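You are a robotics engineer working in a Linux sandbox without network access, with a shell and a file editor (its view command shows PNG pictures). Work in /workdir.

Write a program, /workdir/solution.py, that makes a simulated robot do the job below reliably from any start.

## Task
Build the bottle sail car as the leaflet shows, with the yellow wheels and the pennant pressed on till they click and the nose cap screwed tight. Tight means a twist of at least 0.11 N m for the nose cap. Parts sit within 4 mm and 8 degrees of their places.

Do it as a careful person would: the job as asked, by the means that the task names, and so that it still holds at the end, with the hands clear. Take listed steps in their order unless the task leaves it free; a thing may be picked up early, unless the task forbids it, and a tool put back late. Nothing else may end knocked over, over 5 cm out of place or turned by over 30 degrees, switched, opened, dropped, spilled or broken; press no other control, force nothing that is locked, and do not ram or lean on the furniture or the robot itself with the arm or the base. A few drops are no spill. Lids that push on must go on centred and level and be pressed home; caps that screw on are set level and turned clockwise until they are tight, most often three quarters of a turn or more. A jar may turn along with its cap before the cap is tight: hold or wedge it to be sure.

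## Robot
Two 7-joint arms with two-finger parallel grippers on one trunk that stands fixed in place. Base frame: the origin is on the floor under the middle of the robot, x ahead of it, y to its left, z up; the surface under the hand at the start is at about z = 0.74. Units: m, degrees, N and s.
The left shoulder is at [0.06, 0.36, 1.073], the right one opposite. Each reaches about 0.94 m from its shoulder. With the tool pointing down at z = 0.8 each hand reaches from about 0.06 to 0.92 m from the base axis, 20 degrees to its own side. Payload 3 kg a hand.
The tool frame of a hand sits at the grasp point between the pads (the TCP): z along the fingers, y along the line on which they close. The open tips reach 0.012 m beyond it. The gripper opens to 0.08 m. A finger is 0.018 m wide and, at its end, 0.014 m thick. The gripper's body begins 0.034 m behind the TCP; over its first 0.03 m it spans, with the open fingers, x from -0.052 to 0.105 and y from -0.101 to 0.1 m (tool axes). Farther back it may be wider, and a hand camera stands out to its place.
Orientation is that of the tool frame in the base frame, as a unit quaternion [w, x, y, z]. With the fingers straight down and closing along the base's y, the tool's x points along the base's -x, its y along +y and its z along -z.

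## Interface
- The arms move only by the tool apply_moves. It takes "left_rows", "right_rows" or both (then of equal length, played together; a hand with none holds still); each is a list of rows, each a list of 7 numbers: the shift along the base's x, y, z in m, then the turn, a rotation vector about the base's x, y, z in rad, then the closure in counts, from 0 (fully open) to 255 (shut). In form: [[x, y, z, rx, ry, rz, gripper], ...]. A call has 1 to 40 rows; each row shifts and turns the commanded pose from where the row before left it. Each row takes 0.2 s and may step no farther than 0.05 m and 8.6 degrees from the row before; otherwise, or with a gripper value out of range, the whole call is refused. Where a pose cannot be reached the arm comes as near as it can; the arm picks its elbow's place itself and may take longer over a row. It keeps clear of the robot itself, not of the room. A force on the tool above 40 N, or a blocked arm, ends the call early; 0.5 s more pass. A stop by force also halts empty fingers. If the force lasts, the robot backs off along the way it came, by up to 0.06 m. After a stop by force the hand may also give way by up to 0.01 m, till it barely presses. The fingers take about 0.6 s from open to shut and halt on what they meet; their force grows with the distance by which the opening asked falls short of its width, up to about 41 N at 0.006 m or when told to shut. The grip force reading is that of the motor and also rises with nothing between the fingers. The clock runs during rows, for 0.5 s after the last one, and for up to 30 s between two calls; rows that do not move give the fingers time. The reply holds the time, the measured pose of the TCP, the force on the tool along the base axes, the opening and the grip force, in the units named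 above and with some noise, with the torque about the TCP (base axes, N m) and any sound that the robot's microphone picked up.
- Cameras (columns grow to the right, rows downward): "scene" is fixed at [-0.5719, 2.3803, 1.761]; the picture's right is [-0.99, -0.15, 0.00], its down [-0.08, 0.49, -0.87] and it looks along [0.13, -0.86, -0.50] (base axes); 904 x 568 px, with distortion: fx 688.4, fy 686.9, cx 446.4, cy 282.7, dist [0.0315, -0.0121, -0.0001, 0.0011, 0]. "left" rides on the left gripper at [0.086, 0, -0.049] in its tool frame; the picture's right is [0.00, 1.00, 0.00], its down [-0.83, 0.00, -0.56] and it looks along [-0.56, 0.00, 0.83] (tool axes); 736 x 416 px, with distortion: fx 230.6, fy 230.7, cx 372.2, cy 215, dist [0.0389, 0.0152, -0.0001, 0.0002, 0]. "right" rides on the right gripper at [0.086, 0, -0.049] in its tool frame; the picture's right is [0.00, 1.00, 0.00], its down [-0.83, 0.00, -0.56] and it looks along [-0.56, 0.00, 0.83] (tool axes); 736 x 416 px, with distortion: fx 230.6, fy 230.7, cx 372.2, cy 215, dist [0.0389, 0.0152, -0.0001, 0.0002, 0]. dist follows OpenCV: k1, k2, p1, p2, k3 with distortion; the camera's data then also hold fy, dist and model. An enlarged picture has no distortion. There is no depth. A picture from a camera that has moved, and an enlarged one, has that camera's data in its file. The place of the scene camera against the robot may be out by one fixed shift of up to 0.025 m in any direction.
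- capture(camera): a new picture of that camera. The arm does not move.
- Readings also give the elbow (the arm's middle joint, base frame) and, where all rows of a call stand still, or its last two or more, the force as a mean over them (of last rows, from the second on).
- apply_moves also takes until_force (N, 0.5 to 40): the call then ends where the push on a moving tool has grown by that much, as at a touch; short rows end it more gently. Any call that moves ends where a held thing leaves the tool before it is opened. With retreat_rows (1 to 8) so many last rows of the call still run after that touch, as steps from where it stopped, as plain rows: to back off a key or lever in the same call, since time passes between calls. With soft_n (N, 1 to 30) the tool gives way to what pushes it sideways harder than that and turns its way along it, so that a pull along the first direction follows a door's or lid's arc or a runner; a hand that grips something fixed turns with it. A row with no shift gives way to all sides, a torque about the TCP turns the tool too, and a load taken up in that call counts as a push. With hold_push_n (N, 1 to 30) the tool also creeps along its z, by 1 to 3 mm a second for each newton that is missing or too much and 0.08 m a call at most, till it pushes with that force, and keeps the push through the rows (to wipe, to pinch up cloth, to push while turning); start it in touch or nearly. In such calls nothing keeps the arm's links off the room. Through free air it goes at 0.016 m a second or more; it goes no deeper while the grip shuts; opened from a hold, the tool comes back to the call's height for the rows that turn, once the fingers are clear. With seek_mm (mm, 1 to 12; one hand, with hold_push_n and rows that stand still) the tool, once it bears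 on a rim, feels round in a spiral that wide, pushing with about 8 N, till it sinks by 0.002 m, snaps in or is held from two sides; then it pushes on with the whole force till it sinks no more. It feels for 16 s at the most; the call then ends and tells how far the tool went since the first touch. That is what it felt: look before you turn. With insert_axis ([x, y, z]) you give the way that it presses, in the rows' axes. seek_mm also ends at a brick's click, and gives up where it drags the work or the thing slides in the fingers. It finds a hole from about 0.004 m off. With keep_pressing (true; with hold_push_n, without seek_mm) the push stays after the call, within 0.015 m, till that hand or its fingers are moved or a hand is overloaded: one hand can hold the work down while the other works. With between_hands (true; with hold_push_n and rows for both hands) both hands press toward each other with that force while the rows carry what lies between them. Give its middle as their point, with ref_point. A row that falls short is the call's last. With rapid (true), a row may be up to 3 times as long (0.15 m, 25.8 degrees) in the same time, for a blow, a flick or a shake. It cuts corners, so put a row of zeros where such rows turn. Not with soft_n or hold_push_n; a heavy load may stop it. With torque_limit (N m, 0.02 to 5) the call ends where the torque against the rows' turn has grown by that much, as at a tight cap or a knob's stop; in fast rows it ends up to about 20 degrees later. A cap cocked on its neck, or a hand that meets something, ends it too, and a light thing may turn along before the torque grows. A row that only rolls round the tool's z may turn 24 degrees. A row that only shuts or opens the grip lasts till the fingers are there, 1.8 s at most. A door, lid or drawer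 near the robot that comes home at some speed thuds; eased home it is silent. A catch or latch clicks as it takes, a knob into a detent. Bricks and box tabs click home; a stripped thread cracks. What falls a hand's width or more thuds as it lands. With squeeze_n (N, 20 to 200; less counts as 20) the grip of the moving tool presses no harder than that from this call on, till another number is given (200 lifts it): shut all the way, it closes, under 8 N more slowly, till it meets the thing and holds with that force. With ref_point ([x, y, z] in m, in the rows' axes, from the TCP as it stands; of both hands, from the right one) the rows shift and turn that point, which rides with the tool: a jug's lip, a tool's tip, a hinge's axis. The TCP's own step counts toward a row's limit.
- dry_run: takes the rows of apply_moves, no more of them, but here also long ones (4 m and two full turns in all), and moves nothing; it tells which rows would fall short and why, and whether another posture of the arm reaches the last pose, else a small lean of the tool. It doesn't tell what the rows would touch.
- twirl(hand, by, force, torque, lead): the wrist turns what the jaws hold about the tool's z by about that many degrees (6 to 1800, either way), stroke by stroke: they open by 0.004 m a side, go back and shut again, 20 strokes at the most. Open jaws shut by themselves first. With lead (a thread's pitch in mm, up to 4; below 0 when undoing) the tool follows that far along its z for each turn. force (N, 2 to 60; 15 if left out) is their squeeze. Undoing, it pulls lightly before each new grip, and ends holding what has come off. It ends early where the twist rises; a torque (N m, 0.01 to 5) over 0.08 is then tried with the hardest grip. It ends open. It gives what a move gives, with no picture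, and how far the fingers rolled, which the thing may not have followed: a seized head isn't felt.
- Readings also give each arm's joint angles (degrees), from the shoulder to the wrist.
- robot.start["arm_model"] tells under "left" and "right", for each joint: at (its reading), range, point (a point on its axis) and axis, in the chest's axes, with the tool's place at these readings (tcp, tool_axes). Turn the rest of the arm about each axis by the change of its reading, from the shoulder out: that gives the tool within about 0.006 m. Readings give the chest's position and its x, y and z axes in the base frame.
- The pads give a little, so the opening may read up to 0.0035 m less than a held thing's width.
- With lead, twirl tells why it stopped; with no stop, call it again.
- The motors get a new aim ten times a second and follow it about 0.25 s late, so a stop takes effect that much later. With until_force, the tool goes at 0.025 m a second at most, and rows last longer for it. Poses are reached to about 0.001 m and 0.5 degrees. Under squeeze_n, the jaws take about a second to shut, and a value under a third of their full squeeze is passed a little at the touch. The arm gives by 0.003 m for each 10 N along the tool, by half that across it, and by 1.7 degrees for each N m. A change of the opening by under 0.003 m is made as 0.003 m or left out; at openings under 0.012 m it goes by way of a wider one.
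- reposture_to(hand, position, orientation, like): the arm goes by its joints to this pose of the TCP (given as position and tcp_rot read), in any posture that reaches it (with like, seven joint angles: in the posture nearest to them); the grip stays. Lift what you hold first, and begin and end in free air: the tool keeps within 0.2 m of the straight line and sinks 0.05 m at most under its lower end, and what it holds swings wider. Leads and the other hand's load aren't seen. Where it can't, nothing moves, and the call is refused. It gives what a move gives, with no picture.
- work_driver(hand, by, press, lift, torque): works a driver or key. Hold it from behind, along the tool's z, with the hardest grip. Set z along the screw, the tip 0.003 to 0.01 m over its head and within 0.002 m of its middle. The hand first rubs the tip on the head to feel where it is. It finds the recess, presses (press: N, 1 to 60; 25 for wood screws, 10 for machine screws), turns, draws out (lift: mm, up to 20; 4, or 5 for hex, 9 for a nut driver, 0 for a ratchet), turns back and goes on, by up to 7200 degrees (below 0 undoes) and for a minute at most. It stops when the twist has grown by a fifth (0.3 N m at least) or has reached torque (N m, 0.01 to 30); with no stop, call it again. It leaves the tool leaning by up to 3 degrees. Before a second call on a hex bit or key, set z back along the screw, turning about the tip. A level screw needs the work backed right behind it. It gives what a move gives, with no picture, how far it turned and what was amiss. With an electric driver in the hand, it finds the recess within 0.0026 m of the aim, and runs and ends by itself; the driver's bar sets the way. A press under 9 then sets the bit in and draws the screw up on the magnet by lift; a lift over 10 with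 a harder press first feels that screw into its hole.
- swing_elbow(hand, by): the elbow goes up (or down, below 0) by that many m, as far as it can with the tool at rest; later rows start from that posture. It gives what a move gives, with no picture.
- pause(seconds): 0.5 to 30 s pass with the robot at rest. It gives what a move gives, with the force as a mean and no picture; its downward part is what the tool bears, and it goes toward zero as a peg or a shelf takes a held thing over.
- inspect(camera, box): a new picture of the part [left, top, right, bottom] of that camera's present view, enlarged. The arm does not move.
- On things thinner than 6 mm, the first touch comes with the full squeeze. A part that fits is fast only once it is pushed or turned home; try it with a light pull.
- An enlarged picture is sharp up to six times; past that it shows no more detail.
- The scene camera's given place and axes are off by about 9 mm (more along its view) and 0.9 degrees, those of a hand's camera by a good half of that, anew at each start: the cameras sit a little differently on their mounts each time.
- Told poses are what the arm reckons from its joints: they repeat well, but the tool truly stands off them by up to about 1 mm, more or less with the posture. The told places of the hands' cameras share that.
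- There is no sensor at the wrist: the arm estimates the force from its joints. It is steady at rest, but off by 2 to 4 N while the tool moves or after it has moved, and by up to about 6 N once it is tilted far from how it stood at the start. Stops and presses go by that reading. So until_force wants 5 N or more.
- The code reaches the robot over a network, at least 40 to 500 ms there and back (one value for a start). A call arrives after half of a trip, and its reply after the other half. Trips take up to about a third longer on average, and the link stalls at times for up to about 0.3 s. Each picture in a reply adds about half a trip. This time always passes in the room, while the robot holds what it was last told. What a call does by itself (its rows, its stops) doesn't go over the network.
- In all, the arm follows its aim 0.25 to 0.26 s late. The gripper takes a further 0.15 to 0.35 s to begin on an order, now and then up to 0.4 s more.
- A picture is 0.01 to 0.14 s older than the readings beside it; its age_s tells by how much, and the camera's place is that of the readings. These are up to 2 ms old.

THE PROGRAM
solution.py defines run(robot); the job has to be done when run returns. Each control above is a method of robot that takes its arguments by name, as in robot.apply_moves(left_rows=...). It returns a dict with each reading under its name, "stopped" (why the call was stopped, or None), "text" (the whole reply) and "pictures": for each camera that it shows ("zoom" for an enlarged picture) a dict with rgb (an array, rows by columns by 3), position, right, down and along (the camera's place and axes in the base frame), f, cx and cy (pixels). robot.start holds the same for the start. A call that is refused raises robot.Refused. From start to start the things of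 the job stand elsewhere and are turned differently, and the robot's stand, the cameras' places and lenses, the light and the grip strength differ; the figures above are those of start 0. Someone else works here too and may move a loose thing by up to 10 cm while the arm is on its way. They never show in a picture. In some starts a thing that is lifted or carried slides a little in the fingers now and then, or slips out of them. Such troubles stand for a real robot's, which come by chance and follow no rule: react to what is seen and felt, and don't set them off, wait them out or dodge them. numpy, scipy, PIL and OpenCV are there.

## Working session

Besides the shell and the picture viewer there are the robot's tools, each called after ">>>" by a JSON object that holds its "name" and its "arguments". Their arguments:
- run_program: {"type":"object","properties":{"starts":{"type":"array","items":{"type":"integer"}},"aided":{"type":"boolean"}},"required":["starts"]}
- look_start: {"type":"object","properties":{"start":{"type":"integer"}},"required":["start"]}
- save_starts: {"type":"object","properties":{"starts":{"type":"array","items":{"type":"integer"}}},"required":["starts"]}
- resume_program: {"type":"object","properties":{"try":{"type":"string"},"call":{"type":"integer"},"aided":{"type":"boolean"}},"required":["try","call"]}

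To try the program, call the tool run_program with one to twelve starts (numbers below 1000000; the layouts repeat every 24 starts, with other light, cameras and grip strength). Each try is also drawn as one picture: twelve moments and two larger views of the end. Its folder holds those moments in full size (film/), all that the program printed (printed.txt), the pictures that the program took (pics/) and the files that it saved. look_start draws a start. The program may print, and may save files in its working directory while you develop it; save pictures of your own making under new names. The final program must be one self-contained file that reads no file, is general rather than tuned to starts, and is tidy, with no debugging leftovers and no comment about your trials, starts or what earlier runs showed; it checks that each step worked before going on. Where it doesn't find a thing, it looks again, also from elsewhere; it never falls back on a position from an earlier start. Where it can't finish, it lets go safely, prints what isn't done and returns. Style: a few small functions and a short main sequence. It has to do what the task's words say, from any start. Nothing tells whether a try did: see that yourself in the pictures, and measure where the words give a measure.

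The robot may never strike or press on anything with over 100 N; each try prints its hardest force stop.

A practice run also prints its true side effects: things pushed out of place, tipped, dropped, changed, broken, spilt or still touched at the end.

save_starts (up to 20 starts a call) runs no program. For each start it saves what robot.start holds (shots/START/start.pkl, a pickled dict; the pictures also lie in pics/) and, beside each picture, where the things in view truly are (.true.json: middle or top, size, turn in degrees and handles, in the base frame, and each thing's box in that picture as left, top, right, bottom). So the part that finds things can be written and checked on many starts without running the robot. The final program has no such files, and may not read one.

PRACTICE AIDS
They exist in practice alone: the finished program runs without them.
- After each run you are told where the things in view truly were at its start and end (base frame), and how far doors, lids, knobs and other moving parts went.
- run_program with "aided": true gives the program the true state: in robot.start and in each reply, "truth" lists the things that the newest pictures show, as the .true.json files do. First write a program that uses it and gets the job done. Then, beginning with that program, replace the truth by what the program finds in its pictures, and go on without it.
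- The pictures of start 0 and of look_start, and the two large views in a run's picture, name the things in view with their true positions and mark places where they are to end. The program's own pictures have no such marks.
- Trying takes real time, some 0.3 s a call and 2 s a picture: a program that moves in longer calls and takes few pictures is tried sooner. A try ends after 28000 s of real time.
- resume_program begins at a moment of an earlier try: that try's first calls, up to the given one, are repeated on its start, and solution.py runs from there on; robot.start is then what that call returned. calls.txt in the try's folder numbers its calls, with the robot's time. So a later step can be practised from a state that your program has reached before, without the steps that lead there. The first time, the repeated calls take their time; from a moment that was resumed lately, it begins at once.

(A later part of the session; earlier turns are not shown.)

```bash
cd /workdir && cat src/a_*.py src/b_*.py src/c_*.py
```

```text
"""Builds the bottle sail car of the leaflet with two arms.

Lengths are in mm and angles in degrees; a pose is a 4 x 4 matrix. Every part has a
model made of convex solids. The models are fitted to the hand cameras' pictures to
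find the parts, and they are what the arms keep clear of.
"""
import collections
import functools
import itertools

import cv2
import numpy as np
from scipy.spatial import ConvexHull, cKDTree
from scipy.spatial.transform import Rotation


class Trouble(Exception):
    """A step did not go as planned."""


# ---------------------------------------------------------------- poses

def shift(x=0.0, y=0.0, z=0.0):
    pose = np.eye(4)
    pose[:3, 3] = x, y, z
    return pose


def screw(motion):
    """The pose made of a shift (first three numbers) and a rotation vector (last three)."""
    pose = shift(*motion[:3])
    pose[:3, :3] = cv2.Rodrigues(np.radians(np.array(motion[3:], float)))[0]
    return pose


def turn(x=0.0, y=0.0, z=0.0):
    return screw([0, 0, 0, x, y, z])


def inv(pose):
    return np.linalg.inv(pose)


def place_of(pose):
    return pose[..., :3, 3]


def moved(pose, points):
    return np.asarray(points, float) @ pose[:3, :3].T + pose[:3, 3]


def unit(vector):
    return np.asarray(vector, float) / np.linalg.norm(vector)


def step_between(start, end):
    """The shift and the rotation vector, in base axes, that lead from one pose to another."""
    rotation = Rotation.from_matrix(end[:3, :3] @ start[:3, :3].T).as_rotvec(degrees=True)
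    return np.r_[place_of(end) - place_of(start), rotation]


def gap_between(start, end):
    """How far apart two poses are: distance and angle."""
    return np.linalg.norm(step_between(start, end).reshape(2, 3), axis=1)


def stepped(pose, step):
    return shift(*place_of(pose)) @ screw(step) @ shift(*-place_of(pose)) @ pose


def line(start, end, length=45.0, angle=8.0):
    """Evenly spaced poses after start, up to end."""
    count = max(1, int(np.ceil(max(gap_between(start, end) / (length, angle)))))
    return [stepped(start, step_between(start, end) * (i + 1) / count) for i in range(count)]


def swung(pose, axis, direction, pivot=None):
    """The pose turned the shortest way, so that its own axis points along a direction."""
    rotation = Rotation.align_vectors([direction], [pose[:3, :3] @ axis])[0]
    about = shift(*(place_of(pose) if pivot is None else pivot))
    return about @ turn(*rotation.as_rotvec(degrees=True)) @ inv(about) @ pose


def heading(vector):
    return np.degrees(np.arctan2(vector[1], vector[0]))


def angle_between(a, b):
    return np.degrees(np.arccos(np.clip(unit(a) @ unit(b), -1, 1)))


X, Y, Z = np.eye(3)
DOWN = turn(y=180)


# ---------------------------------------------------------------- shapes

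class Solid:
    """A convex body of one colour."""

    def __init__(self, corners, colour=None, pose=np.eye(4)):
        self.corners, self.colour = moved(pose, corners), colour
        self.hull = ConvexHull(self.corners)
        self.planes = np.unique(self.hull.equations.round(5), axis=0)

    def skin(self, spacing):
        """Points spread over the surface."""
        points = []
        for a, b, c in self.corners[self.hull.simplices]:
            n = int(max(np.linalg.norm([b - a, c - a, c - b], axis=1)) / spacing) + 1
            i, j = np.triu_indices(n + 1)
            points.append(a + np.outer(i / n, b - a) + np.outer((j - i) / n, c - a))
        points = np.vstack(points)
        return points[np.unique((points / spacing).round(), axis=0, return_index=True)[1]]

    def distance(self, points):
        """How far the points lie outside (never more than they truly do)."""
        return (points @ self.planes[:, :3].T + self.planes[:, 3]).max(axis=-1)

    def hides(self, eye, points):
        """Which of the points lie behind this solid, seen from the eye."""
        at_eye = self.planes[:, :3] @ eye + self.planes[:, 3] + 0.2
        slope = (points - eye) @ self.planes[:, :3].T + 1e-9
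        crossing = -at_eye / slope
        enters = np.where(slope < 0, crossing, 0).max(axis=1)
        return enters < np.where(slope > 0, crossing, 1).min(axis=1).clip(max=1)


def box(xs, ys, zs, colour=None, pose=np.eye(4)):
    return Solid(list(itertools.product(xs, ys, zs)), colour, pose)


def slab(outline, zs, colour=None, pose=np.eye(4)):
    return Solid([(x, y, z) for x, y in outline for z in zs], colour, pose)


def lathe(profile, colour=None, pose=np.eye(4), sides=32):
    """A body turned about z from a profile of (radius, z) pairs."""
    angles = np.linspace(0, 2 * np.pi, sides, endpoint=False)
    return Solid([(r * np.cos(a), r * np.sin(a), z) for r, z in profile for a in angles], colour, pose)


def rod(radius, z0, z1, colour=None, pose=np.eye(4), sides=32):
    return lathe([(radius, z0), (radius, z1)], colour, pose, sides)


# ---------------------------------------------------------------- parts

TABLE = 740.0
UPRIGHT = turn(x=90)


class Kind:
    """What is known of a part in advance, in its own frame.

    shape    its solids; colour is the one it is looked for by
    stops    the directions that may point up when it is set down
    falls    those that may point up besides when it has fallen
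    pinches  where it can be gripped: middle, direction of closing, width
    stand    the direction that points up in its holder on a parts board
    holder   the solids of that holder
    spins    whether it is round about its z
    """

    def __init__(self, name, colour, shape, stops, falls=(), pinches=(), stand=None, holder=None, spins=False):
        self.name, self.colour, self.shape = name, colour, shape
        self.stops, self.rests = stops, [(up, 0.8 if rank else 1) for rank, up in enumerate(
            [stand] * bool(holder) + stops + list(falls))]
        self.pinches, self.stand, self.spins = pinches, stand, spins
        self.holder = holder and Kind(name + " holder", None, holder, [])
        self.corners = np.vstack([solid.corners for solid in shape])
        self.spot = np.vstack([solid.corners for solid in shape if solid.colour == colour]).mean(axis=0)
        self.middle = (self.corners.min(axis=0) + self.corners.max(axis=0)) / 2
        self.radius = np.linalg.norm(self.corners - self.middle, axis=1).max()
        self.skin = np.vstack([solid.skin(max(2.5, self.radius / 22)) for solid in shape])

    def resting(self, up, yaw, place):
        """The pose in which it rests with its middle above a place."""
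        pose = turn(z=yaw) @ swung(np.eye(4), up, Z)
        return shift(*(place - np.r_[moved(pose, self.middle)[:2], moved(pose, self.corners)[:, 2].min()])) @ pose


def chassis_shape():
    deck = [(x, side * y) for x, y in ((-100, 15.8), (-84, 27.8), (99.8, 27.8)) for side in (-1, 1)]
    shape = [slab(deck, (5.2, 10), "teal"),
             box((38, 60), (-11, 11), (10, 36.1), "wood"), rod(4, 36.1, 36.2, "dark", shift(49)),
             box((68, 99), (-8, 8), (10, 22.1), "wood"), box((73.3, 93.7), (-2.2, 2.2), (22.1, 22.2), "dark")]
    for x, side in itertools.product((-34, 14), (-1, 1)):
        shape.append(box((x - 7.8, x + 7.8), (22.7 * side, 27.7 * side), (10, 35.8), "wood"))
    return shape + [rod(6.2, -30, 30, "bright", shift(x) @ UPRIGHT, 16) for x in (-66, 66)]


def sail_shape():
    stripes = [slab([(6.4, z), (69 - 0.72 * z, z), (55.3 - 0.72 * z, z + 19), (6.4, z + 19)], (-1, 1), colour, UPRIGHT)
               for z, colour in ((4, "pink"), (23, "white"), (42, "pink"), (61, "white"))]
    return stripes + [rod(6.6, 0, 92, "white"), rod(4.3, 92, 92.1, "dark")]


def lid(radius, height, colour, filling="wood", wall=1.5):
    """A bottle cap, with the edge of its top, and its underside."""
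    return [lathe([(radius, 0), (radius, height - 1), (radius - 1, height)], colour),
            rod(radius - 1, height, height + 0.1, "crease"), rod(radius - wall, -0.1, 0, filling)]


POCKET = [box((15, 21), (-19, 19), (-6, 18))]
CHASSIS = Kind("chassis", "teal", chassis_shape(), [Z], [Y, -Y, -Z],
               [((49, 0, 27), X, 22), ((49, 0, 27), Y, 22), ((-34, 0, 27), Y, 56), ((14, 0, 27), Y, 56),
                ((-10, 25, 28), X, 64), ((-10, -25, 28), X, 64)])
AXLE = Kind("axle", "red", lid(21, 12, "red") + [lathe([(3, 0), (3, -71), (1.8, -72)], "wood", sides=16)],
            [(-1, 0, 0.26), -Z], [], [((0, 0, 6), Y, 42)],
            stand=-X, holder=POCKET + [box((-2, 21), (-13, 13), (-59, -51))], spins=True)
WHEEL = Kind("yellow wheel", "yellow", lid(21, 12, "yellow") + [rod(3.6, -0.2, 0, "dark")],
             [Z, -Z, -X], [], [((0, 0, 6), Y, 42)], stand=-X, holder=POCKET, spins=True)
BOTTLE = Kind("bottle", "orange",
              [rod(21.6, 8, 87.5, "orange"), lathe([(18, 0), (21.3, 4), (21.7, 8)], "white"),
               lathe([(22, 87.5), (20.8, 93), (12.5, 106)], "white"),
               rod(16.5, 106, 108, "bright"), rod(12.7, 108, 125, "bright")],
              [Z, -X], [], [((0, 0, 120), Y, 26), ((0, 0, 47), Y, 44)], spins=True)
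CAP = Kind("cap", "blue", lid(16.2, 13, "blue", "dark", 3),
           [Z, -X], [-Z], [((0, 0, 7), Y, 32), ((0, 0, 11), Y, 32)], spins=True)
FIN = Kind("fin", "yellow",
           [slab([(-13.3, 0), (16, 0), (30.3, 38), (14.7, 38)], (-1.5, 1.5), "yellow", UPRIGHT),
            box((-9.8, 9.8), (-1.5, 1.5), (-12, 0), "yellow")],
           [Y, -Y], [], [((17, 0, 26), Y, 3), ((11, 0, 19), (0.88, 0, -0.47), 25)],
           stand=Z, holder=[box((-17.5, 17.5), (-9, 9), (-12, 0)), box((-126, -112), (-10, 6), (-12, -3))])
MAST = Kind("mast", "red", [rod(3.8, 0, 60, "wood", sides=16), rod(7.3, 59, 66.5, "red"),
                            lathe([(3.8, 65.5), (3.8, 174), (3, 175)], "wood", sides=16)],
            [(-1, 0, 0.03)], [(-1, 0, -0.06)], [((0, 0, 160), Y, 7.6), ((0, 0, 90), Y, 7.6)],
            stand=Z, holder=[rod(17, 0, 26, sides=8)], spins=True)
SAIL = Kind("sail", "pink", sail_shape(), [(-0.09, 1, 0), (-0.09, -1, 0)], [],
            [((0, 0, 80), Y, 13), ((0, 0, 90), X, 13)], stand=Z, holder=[rod(4, 0, 26, sides=8)])
PENNANT = Kind("pennant", "purple",
               [lathe([(8, 0), (8, 15), (5, 18)], "purple"), rod(2, 18, 40, "wood", sides=16),
                slab([(2.3, 23.2), (34, 31.3), (2.3, 39.2)], (-1, 1), "purple", UPRIGHT)],
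               [(-0.2, 1, 0), (-0.2, -1, 0), Z], [X],
               [((0, 0, 8), closing, 16) for closing in ((1, 0.2, 0), (1, -0.2, 0), Y)])
BOARD = Kind("parts board", "wood", [box((-125, 125), (-120, 120), (0, 9), "wood")], [Z])
BOARD.skin = BOARD.skin[(np.abs(BOARD.skin[:, :2]) > (124, 119)).any(axis=1)]  # its top counts as floor
LEAFLET = Kind("leaflet", "paper",
               [slab([(-10, 0), (10, 0), (146, 272), (126, 272)], (-222, 222), "paper", UPRIGHT)], [Z])
KIT = [BOARD, BOARD, CHASSIS, BOTTLE, SAIL, AXLE, AXLE, MAST, FIN, WHEEL, WHEEL, CAP, PENNANT]


def pointing(place, towards, tilt, camera_over=True):
    """A tool pose that leans out of the vertical towards a heading."""
    return shift(*place) @ turn(z=towards) @ turn(y=-tilt) @ DOWN @ turn(z=180 * camera_over)


# A seat is where a part belongs: its pose on a base part, and how far it slides to get there. The tool that
# brings it and the one that holds the base are given in the chassis' frame: x aft, y to the yellow side, z up.
Seat = collections.namedtuple("Seat", "kind base pose stroke side tool hold", defaults=(None, None, None))
BY_POSTS = pointing((-10, 30, 33), -90, 40)
SEATS = {
    **{f"{end} axle": Seat(AXLE, "chassis", shift(x, -30.5) @ turn(x=90), 72,
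                           "left", pointing((x, -42, 5), 90, 35), BY_POSTS)
       for end, x in (("front", -66), ("rear", 66))},
    **{f"{end} wheel": Seat(WHEEL, f"{end} axle", shift(z=-62) @ turn(x=180), 10,
                            "right", pointing((x, 44, 4), -90, 55), pointing((x, -44, 4), 90, 55))
       for end, x in (("rear", 66), ("front", -66))},
    "bottle": Seat(BOTTLE, "chassis", shift(37, 0, 32) @ turn(y=-90), 26),
    "cap": Seat(CAP, "bottle", shift(z=114), 11,
                "left", pointing((-94, 0, 35), 0, 70), pointing((-9, 0, 35), 180, 25, False)),
    "fin": Seat(FIN, "chassis", shift(83.5, 0, 22), 12),
    "mast": Seat(MAST, "chassis", shift(49, 0, 10), 26),
    "sail": Seat(SAIL, "mast", shift(z=66.5), 108.5),
    "pennant": Seat(PENNANT, "mast", shift(z=162), 13)}
AXLES, WHEELS = list(SEATS)[:2], list(SEATS)[2:4]


class Thing:
    """A part in the room. It may ride on a carrier: a hand or another part."""

    def __init__(self, kind, pose):
        self.kind, self.carrier, self.offset = kind, None, pose

    @property
    def pose(self):
        return self.offset if self.carrier is None else self.carrier.pose @ self.offset

    @pose.setter
    def pose(self, pose):
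        self.offset = pose if self.carrier is None else inv(self.carrier.pose) @ pose

    @property
    def middle(self):
        return moved(self.pose, self.kind.middle)

    @property
    def corners(self):
        return moved(self.pose, self.kind.corners)

    def ride(self, carrier):
        pose = self.pose
        self.carrier = carrier
        self.pose = pose

    def rides(self, carrier):
        return self.carrier is carrier or isinstance(self.carrier, Thing) and self.carrier.rides(carrier)

    @property
    def skin(self):
        return moved(self.pose, self.kind.skin)

    def bodies(self):
        return [(solid, self.pose) for solid in self.kind.shape]


# ---------------------------------------------------------------- seeing

# colour: hue, the hue's half range, least and greatest saturation
COLOURS = {"teal": (184, 20, 0.3, 2), "wood": (36, 17, 0.2, 0.62), "paper": (0, 999, -1, 0.17), "red": (0, 13, 0.4, 2),
           "yellow": (48, 9, 0.56, 2), "pink": (338, 14, 0.35, 2), "purple": (272, 22, 0.25, 2),
           "orange": (22, 9, 0.6, 2), "blue": (216, 15, 0.32, 2), "white": (0, 999, -1, 0.17)}
TABLE_TINT = np.array([0.475, 0.5, 0.54])
SWELL = 0.25  # how much thicker or thinner than its model a thing may look


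def likeness(rgb, colour):
    """How well pixels match a colour, from 0 to 1. "dark" and "bright" are judged along each row."""
    hue, saturation, value = cv2.split(cv2.cvtColor(rgb, cv2.COLOR_RGB2HSV))
    if colour in ("dark", "bright"):
        low, high = value.min(axis=1, keepdims=True), value.max(axis=1, keepdims=True)
        return (high - value if colour == "dark" else value - low) / (high - low + 0.03)
    if colour not in COLOURS:
        return np.full_like(value, 0.5)
    middle, half, least, greatest = COLOURS[colour]
    margins = [(half - np.abs((hue - middle + 180) % 360 - 180)) / 6, (saturation - least) / 0.1,
               (greatest - saturation) / 0.1, (value - 0.62) / 0.1 if colour == "paper" else (value - 0.07) / 0.04]
    return np.prod(np.clip(np.add(margins, 0.5), 0, 1), axis=0)


class View:
    """A picture without distortion, its camera, and the solids that may block the view."""

    def __init__(self, picture, mount=np.eye(4), gains=np.ones(3), blockers=()):
        self.rgb = (picture["rgb"] * gains / 255).astype(np.float32)
        self.told = shift(*1000 * np.array(picture["position"]))
        self.told[:3, :3] = Rotation.from_matrix(
            np.c_[picture["right"], picture["down"], picture["along"]]).as_matrix()
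        self.camera = self.mounted = self.told @ mount
        self.f, self.centre = picture["f"], np.array([picture["cx"], picture["cy"]])
        self.blockers = list(blockers)
        self.masks = {}

    def pixels(self, points):
        local = moved(inv(self.camera), points)
        return self.f * local[..., :2] / local[..., 2:].clip(min=5) + self.centre

    def scale(self, points):
        """Pixels to the mm at these points."""
        return self.f / moved(inv(self.camera), points)[..., 2].clip(min=5)

    def ray(self, pixel):
        return self.camera[:3, :3] @ np.r_[(np.array(pixel) - self.centre) / self.f, 1]

    def at_height(self, pixel, z):
        eye, ray = place_of(self.camera), self.ray(pixel)
        return eye + ray * (z - eye[2]) / min(ray[2], -1e-3)

    def within(self, pixels, border=0):
        return ((pixels > border) & (pixels < np.array(self.rgb.shape[1::-1]) - 1 - border)).all(axis=-1)

    def mask(self, colour):
        if colour not in self.masks:
            self.masks[colour] = likeness(self.rgb, colour)
        return self.masks[colour]

    def sample(self, image, points):
        return cv2.remap(image, self.pixels(points).astype(np.float32), None, cv2.INTER_LINEAR)

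    def paint(self, bodies, shrink, colour=None):
        """A shrunk picture that is 1 where the bodies would show, or where they would show a colour."""
        canvas = np.zeros(np.array(self.rgb.shape[:2]) // shrink, np.float32)
        shapes = [(moved(pose, solid.corners), solid.colour) for solid, pose in bodies if solid.colour != "crease"]
        for corners, own in sorted(shapes, key=lambda s: -np.linalg.norm(s[0].mean(axis=0) - place_of(self.camera))):
            hull = cv2.convexHull((16 * ((self.pixels(corners) + 0.5) / shrink - 0.5)).astype(np.int32))
            cv2.fillConvexPoly(canvas, hull, float(colour in (None, own)), shift=4)
        return canvas

    def hidden(self, points, bodies):
        """Which of the points lie behind one of the bodies, given as (solid, pose)."""
        hidden = np.zeros(len(points), bool)
        pixels = self.pixels(points)
        for solid, pose in bodies:
            spread = self.pixels(moved(pose, solid.corners))
            near = ((pixels > spread.min(axis=0)) & (pixels < spread.max(axis=0))).all(axis=1) & ~hidden
            if near.any():
                back = inv(pose)
                hidden[near] = solid.hides(moved(back, place_of(self.camera)), moved(back, points[near]))
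        return hidden


def outline(view, solid, pose):
    """Points on a solid's outline in a view (in its own frame), and the outward normals there."""
    pixels = view.pixels(moved(pose, solid.corners))
    ring = cv2.convexHull(pixels.astype(np.float32), returnPoints=False)[:, 0]
    ring = np.r_[ring, ring[0]]
    sides = np.diff(pixels[ring], axis=0)
    lengths = np.linalg.norm(sides, axis=1) + 1e-9
    ends = np.cumsum(lengths)
    along = np.linspace(0, ends[-1], int(np.clip(ends[-1] / 5, 12, 200)), endpoint=False) + 0.01
    side = np.searchsorted(ends, along).clip(max=len(ends) - 1)
    rest = ((ends[side] - along) / lengths[side])[:, None]
    points = solid.corners[ring[side]] * rest + solid.corners[ring[side + 1]] * (1 - rest)
    return points, sides[side][:, ::-1] * (1, -1) / lengths[side, None]


def find_edges(view, pixels, normals, colour, reach):
    """The likeliest edge of that colour along each normal, within reach pixels: offset and strength."""
    stride = max(1.0, reach / 24)
    offsets = np.arange(-int(reach / stride) - 4, int(reach / stride) + 5) * stride
    grid = pixels[:, None] + offsets[:, None] * normals[:, None]
    tangents = normals[:, None, ::-1] * (1, -1)
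    rows = sum(cv2.remap(view.rgb, (grid + k * tangents).astype(np.float32), None, cv2.INTER_LINEAR,
                         borderMode=cv2.BORDER_REPLICATE) for k in (-1.5, 0, 1.5)) / 3
    like, tone = likeness(rows, colour), np.sqrt(rows)
    slope = np.linalg.norm(tone[:, 5:-3] - tone[:, 3:-5], axis=2)
    inside = np.maximum(like[:, :-8], like[:, 2:-6])
    outside = np.minimum(like[:, 8:], like[:, 6:-2])
    strength = slope / (slope + 0.06) * (0.12 + inside) * (1.2 - outside) / 1.34
    if colour == "orange":  # the stars on the label have edges too
        strength *= 1 - 0.8 * np.maximum.accumulate(like[:, :7:-1], axis=1)[:, ::-1]
    peaks = (slope[:, 1:-1] >= slope[:, :-2]) & (slope[:, 1:-1] >= slope[:, 2:])
    offsets = offsets[5:-5]
    best = (strength[:, 1:-1] * peaks * np.exp(-0.7 * (offsets / reach) ** 2)).argmax(axis=1)
    index = np.arange(len(best))
    before, peak, after = (slope[index, best + k] for k in range(3))
    fraction = np.clip(0.5 * (after - before) / (2 * peak - before - after + 1e-6), -0.5, 0.5)
    return offsets[best] + fraction * stride, strength[index, best + 1] * peaks[index, best]


class Match:
    """The visible outline of a thing in a view, paired with the edges found within reach (mm) of it."""

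    def __init__(self, view, thing, reach, bodies):
        solids, pose = [solid for solid in thing.kind.shape if solid.colour], thing.pose
        points, normals = zip(*(outline(view, solid, pose) for solid in solids))
        colours = np.repeat([solid.colour for solid in solids], [len(p) for p in points])
        points, normals = np.vstack(points), np.vstack(normals)
        world = moved(pose, points)
        seen = view.within(view.pixels(world), 6)
        if seen.any():
            seen[seen] = ~view.hidden(world[seen], view.blockers + bodies)
        self.view, self.thing = view, thing
        self.points, self.normals, self.colours = points[seen], normals[seen], colours[seen]
        self.scale = float(np.median(view.scale(world)))
        pixels = view.pixels(world[seen])
        self.offsets, self.strengths = np.zeros((2, len(pixels)))
        for colour in set(self.colours):
            some = self.colours == colour
            self.offsets[some], self.strengths[some] = find_edges(
                view, pixels[some], self.normals[some], colour, max(3.0, reach * self.scale))
        self.found = pixels + self.offsets[:, None] * self.normals
        self.slack = max(0.5, 0.2 * self.scale, 0.3 * reach * self.scale)
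        self.weights = 120 * self.strengths / max(len(pixels), 60)

    def misses(self, swell):
        """How far the outline, swollen by so many mm, now lies from the edges, in units of the slack."""
        away = self.view.pixels(moved(self.thing.pose, self.points)) - self.found
        return ((away * self.normals).sum(axis=1) + swell * self.scale) / self.slack

    def support(self):
        """How much of the outline lies right on an edge, strong edges counting most."""
        near = np.exp(-(self.offsets / self.slack) ** 2 / 4)
        return (self.strengths ** 0.5 * near).sum() / max(len(near), 60)

    def hits(self, colour=None):
        """For each point of the outline, or of its part in one colour: does it lie on an edge?"""
        on_edge = (np.abs(self.offsets) < max(1.2, 0.6 * self.scale)) & (self.strengths > 0.2)
        some = self.colours == colour
        return on_edge[some] if some.sum() >= 12 else on_edge


def agreement(view, thing, scene):
    """The share of a thing's outline that lies on edges in a view; None if too little of it is in sight."""
    hits = Match(view, thing, 1, [body for each in {thing, *scene} for body in each.bodies()]).hits(thing.kind.colour)
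    return hits.mean() if len(hits) >= 10 else None


def robust_step(misses, slopes, weights, guess):
    """The change of a guess that cuts the misses most; far ones count for little and the guess is kept small."""
    step = np.zeros_like(guess)
    for softness in np.geomspace(9, 1, 15):
        trust = slopes.T * weights / (1 + (misses + slopes @ step) ** 2 / softness)
        step = -np.linalg.solve(trust @ slopes + np.eye(len(guess)), trust @ misses + guess)
    return step


def fit(doubts, views, scene, reaches, loose, play):
    """Moves things to where they fit the views best. Tells the support, and for each thing its hits.

    doubts gives for each thing a frame, and by how much it may be off along and about that frame's axes.
    Edges are sought within each of the reaches in turn; a later search has to do clearly better to count.
    The cameras of the loose views may all be off by one same motion, of about the size of play.
    """
    starts = [(thing.offset, thing.offset @ inv(thing.pose) @ about, size) for thing, (about, size) in doubts.items()]

    def misses(guess, matches=()):
        motions, swells = guess.reshape(-1, 7)[:, :6], dict(zip(doubts, SWELL * guess[6::7]))
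        for thing, (offset, about, size), motion in zip(doubts, starts, motions):
            thing.offset = about @ screw(motion * size) @ inv(about) @ offset
        for view in loose:
            view.camera = view.mounted @ screw(motions[-1] * play)
        return np.concatenate([[]] + [match.misses(swells[match.thing]) for match in matches])

    def search(reach):
        guess = np.zeros(7 * (len(doubts) + bool(loose)))
        for share in (1, 1, 0.6, 0.35, 0.2, 0.1, 0):
            misses(guess)
            bodies = [body for thing in {*scene, *doubts} for body in thing.bodies()]
            matches = [Match(view, thing, max(1.0, reach * share), bodies) for view in views for thing in doubts]
            if share:
                now, weights = misses(guess, matches), np.concatenate([match.weights for match in matches])
                slopes = np.array([misses(guess + nudge, matches) - now for nudge in 0.01 * np.eye(len(guess))]).T
                guess = guess + robust_step(now, slopes / 0.01, weights, guess)
        return sum(match.support() for match in matches), guess, matches

    best = search(reaches[0])
    for reach in reaches[1:]:
        support, *rest = search(reach)
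        if support > 1.08 * best[0]:
            best = support, *rest
    misses(best[1])
    return best[0], [max((np.concatenate([match.hits(colour) for match in best[2] if match.thing is thing])
                          for colour in (thing.kind.colour, None)), key=lambda hits: hits.sum() / (len(hits) + 5))
                     for thing in doubts]
```

```bash
cd /workdir && cat src/d_*.py; 
```

```text
# ---------------------------------------------------------------- arms

class Kinematics:
    """An arm's joints, for many postures at once."""
    EASY = np.array([15.0, 15, 5, 110, 0, 55, -45])

    def __init__(self, model, chest):
        self.zero = np.array(model["at"])
        self.low, self.high = np.array(model["range"]).T
        self.low[3] = 30
        self.points = moved(chest, 1000 * np.array(model["point"]))
        self.axes = np.array([unit(chest[:3, :3] @ axis) for axis in model["axis"]])
        self.twists = np.zeros((7, 4, 4))
        self.twists[:, :3, :3] = np.cross(np.eye(3), self.axes[:, None])
        self.twists[:, :3, 3] = np.cross(self.points, self.axes)
        tool = shift(*1000 * np.array(model["tcp"]))
        tool[:3, :3] = Rotation.from_matrix(np.array(model["tool_axes"]).T).as_matrix()
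        self.tool = chest @ tool

    def forward(self, postures):
        """The tool poses, and every joint's point and axis."""
        angles = np.radians(postures - self.zero)[..., None, None]
        chain = np.eye(4) + np.sin(angles) * self.twists + (1 - np.cos(angles)) * (self.twists @ self.twists)
        for joint in range(1, 7):
            chain[:, joint] = chain[:, joint - 1] @ chain[:, joint]
        points, axes = (np.einsum("pjab,jb->pja", chain[..., :3, :3], each) for each in (self.points, self.axes))
        return chain[:, 6] @ self.tool, points + place_of(chain), axes

    def solve(self, goals, near=None):
        """Postures for tool poses, and the strain of each: infinite where it can't be reached.

        With near, the postures are those that the arm comes to from there.
        """
        goals = np.reshape(goals, (-1, 4, 4))
        postures = np.tile(self.EASY if near is None else near, (len(goals), 1))
        if near is None:
            own = self.forward(postures[:1])[0][0, :3, :3].T @ goals[:, :3, :3]
            sense = np.sign(self.axes[6] @ self.tool[:3, 2])
            postures[:, 6] += sense * np.degrees(np.arctan2(own[:, 1, 0] - own[:, 0, 1], own[:, 0, 0] + own[:, 1, 1]))
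        for iteration in range(22):
            tools, points, axes = self.forward(postures)
            twist = Rotation.from_matrix(goals[:, :3, :3] @ tools[:, :3, :3].transpose(0, 2, 1)).as_rotvec()
            error = np.hstack([(place_of(goals) - place_of(tools)) / 300, twist])[..., None]
            rates = np.concatenate([np.cross(axes, place_of(tools)[:, None] - points) / 300, axes], axis=2)
            back = rates @ np.linalg.inv(rates.transpose(0, 2, 1) @ rates + 0.004 * np.eye(6))
            ease = np.radians((self.EASY - postures) * (0, 0, 0.3, 0, 0.15, 0, 0) * (iteration < 14))[..., None]
            change = np.degrees(ease + back @ (error - rates.transpose(0, 2, 1) @ ease))[..., 0]
            postures += change / np.maximum(1, np.abs(change).max(axis=1, keepdims=True) / 25)
            postures[:, :6] = postures[:, :6].clip(self.low[:6], self.high[:6])
        if near is None:
            postures[:, 6] = (postures[:, 6] - self.EASY[6] + 180) % 360 + self.EASY[6] - 180
        room = np.minimum(postures - self.low, self.high - postures)
        strain = (np.clip(1 - room / 40, 0, 1) ** 2).sum(axis=1) + 0.3 * (postures[:, 4] / 90) ** 2
        strain += np.clip(1 - np.abs(postures[:, 5]) / 20, 0, 1)  # a straight wrist turns unpredictably
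        reached = (np.linalg.norm(error[..., 0], axis=1) < 0.005) & (room.min(axis=1) > 7)
        return postures, np.where(reached, strain, np.inf)


LENS = shift(86, 0, -49) @ turn(y=-34.2) @ turn(z=90)
UNTRUED, TRUED = np.array([[6, 6, 12, 0.7, 0.7, 0.7], [2, 2, 2, 0.25, 0.25, 0.25]])  # how far a camera may be off
HAND_BODY = [box((-22, 22), (-104, 104), (-107, -33)), box((-56, -20), (-21, 21), (-82, -40)),
             box((20, 110), (-16, 16), (-84, -43)), rod(52, -260, -107, sides=8)]


@functools.lru_cache(None)
def fingers(width):
    """The fingers' solids at an opening, in the tool frame."""
    tip, shank = ((0, 12), (13, 12), (0, -8), (15, -8)), ((1, -8), (15, -8), (10, -34), (27, -34))
    return [Solid([(x, side * (width / 2 + y), z) for x in (-9, 9) for y, z in profile])
            for profile in (tip, shank) for side in (-1, 1)]


class Hand:
    """One arm with its gripper and its camera."""

    def __init__(self, cell, side):
        self.cell, self.side = cell, side
        chest = shift(*1000 * np.array(cell.reply["chest position"]))
        self.arm = Kinematics(cell.robot.start["arm_model"][side], chest)
        self.closure, self.gains, self.way_back = 0, np.ones(3), None
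        self.mount, self.play = np.eye(4), UNTRUED
        self.read()

    def read(self):
        reply, side = self.cell.reply, self.side
        self.pose = shift(*1000 * np.array(reply[side + "_position"]))
        self.pose[:3, :3] = Rotation.from_quat(np.roll(reply[side + "_tcp_rot"], -1)).as_matrix()
        self.posture = np.array(reply[side + "_joint angles"])
        self.width = 1000 * reply[side + "_width"]
        self.force, self.torque = np.array(reply[side + "_ft_force"]), np.array(reply[side + "_torque"])

    @property
    def other(self):
        return next(hand for hand in self.cell.hands if hand is not self)

    @property
    def load(self):
        return [thing for thing in self.cell.things if thing.rides(self)]

    @property
    def held(self):
        return next((thing for thing in self.cell.things if thing.carrier is self), None)

    @property
    def eye(self):
        return place_of(self.pose @ LENS)

    def sees(self, point):
        x, y, z = moved(inv(self.pose @ LENS), point)
        return abs(x) < 1.45 * z and abs(y) < 0.82 * z

    def rows(self, poses):
        poses = [self.pose] + list(poses)
        return [[*map(float, step_between(a, b) * np.repeat([1e-3, np.pi / 180], 3)), self.closure]
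                for a, b in zip(poses, poses[1:])]

    def can_follow(self, poses):
        """Asks the robot whether the arm would get through some poses."""
        rows = self.rows(poses[::-int(np.ceil(len(poses) / 40))][::-1])
        return "fall short" not in self.cell.ask("dry_run", **{self.side + "_rows": rows})["text"]

    def follow(self, poses, **options):
        """Moves through poses, one to a row. Returns why it was stopped, if it was."""
        rows = self.rows(poses)
        for first in range(0, len(rows), 40):
            self.cell.call("apply_moves", **{self.side + "_rows": rows[first:first + 40]}, **options)
            if self.cell.reply["stopped"]:
                return self.cell.reply["stopped"]
        return None

    def go(self, goal, length=20.0, angle=5.0, **options):
        return self.follow(line(self.pose, goal, length, angle), **options)

    def set_jaws(self, width, **options):
        self.closure = int(np.clip(round(255 * (1 - width / 80)), 0, 255))
        self.follow([self.pose], **options)

    def view(self, points=None, margin=12):
        """A picture of all that the camera sees, or an enlarged one of some points with a margin round them."""
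        size = np.array([736, 416])
        window = np.r_[0, 0, size]
        if points is not None:
            local = moved(inv(self.pose @ LENS @ self.mount), np.atleast_2d(points))
            local = np.vstack([local + margin * step for step in (X, -X, Y, -Y)])
            flat = local[:, :2] / local[:, 2:].clip(min=10)
            pixels = (230 * flat * (1 + 0.04 * (flat ** 2).sum(axis=1, keepdims=True)) + size / 2).clip(0, size)
            half = size / 2 * max(1 / 6, *np.ptp(pixels, axis=0) / size)
            middle = ((pixels.min(axis=0) + pixels.max(axis=0)) / 2).clip(half, size - half)
            window = np.r_[middle - half, middle + half]
        picture = self.cell.ask("inspect", camera=self.side, box=[int(round(n)) for n in window])["pictures"]["zoom"]
        blockers = [(solid, hand.pose) for hand in self.cell.hands for solid in fingers(round(hand.width))]
        return View(picture, self.mount, self.gains, blockers + [(solid, self.other.pose) for solid in HAND_BODY])


class Cell:
    """The robot and the things that it knows of."""

    def __init__(self, robot):
        self.robot, self.reply = robot, robot.start
        self.things, self.lost = [], [Thing(kind, np.eye(4)) for kind in KIT]
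        self.built = {"chassis": self.lost[KIT.index(CHASSIS)]}
        self.table, self.table_half, self.clicks, self.ready = np.eye(4), 2000.0, 0, False
        self.hands = self.left, self.right = Hand(self, "left"), Hand(self, "right")

    def ask(self, control, **arguments):
        try:
            return getattr(self.robot, control)(**arguments)
        except self.robot.Refused as refusal:
            raise Trouble(f"the robot refused {control}: {refusal}") from refusal

    def call(self, control, **arguments):
        """Makes a move and takes in the readings, the sounds and any slip."""
        self.reply = self.ask(control, **arguments)
        self.clicks += any(sound in (self.reply.get("heard") or "") for sound in ("snap", "click"))
        for hand in self.hands:
            hand.read()
        stop = self.reply["stopped"] or ""
        for hand in self.hands:
            if "left the tool" in stop and f"{hand.side} hand" in stop:
                if hand.held:
                    self.lose(hand.held)
                raise Trouble(f"something slipped out of the {hand.side} hand")

    @property
    def car(self):
        return self.built["chassis"]

    def seat_pose(self, seat):
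        return self.built[seat.base].pose @ seat.pose

    def group(self, thing):
        """A thing and all that rides on it."""
        return [thing] + [other for other in self.built.values() if other.rides(thing)]

    def lose(self, thing):
        thing.ride(None)
        self.things = [other for other in self.things if other not in self.group(thing)]
        self.lost.append(thing)

    def all(self, kind):
        return [thing for thing in self.things if thing.kind is kind]

    def floor(self, points, margin=2):
        """The height of the table or the parts board under points; the boards count a margin wider."""
        heights = np.full(np.shape(points)[:-1], TABLE)
        for board in self.all(BOARD):
            heights[(np.abs(moved(inv(board.pose), points)[..., :2]) - margin < (125, 120)).all(axis=-1)] = TABLE + 9
        return heights

    def inset(self, points):
        """How far points lie within the table's near edge, and within its ends."""
        local = moved(inv(self.table), points)
        return local[..., 0], self.table_half - np.abs(local[..., 1])
```

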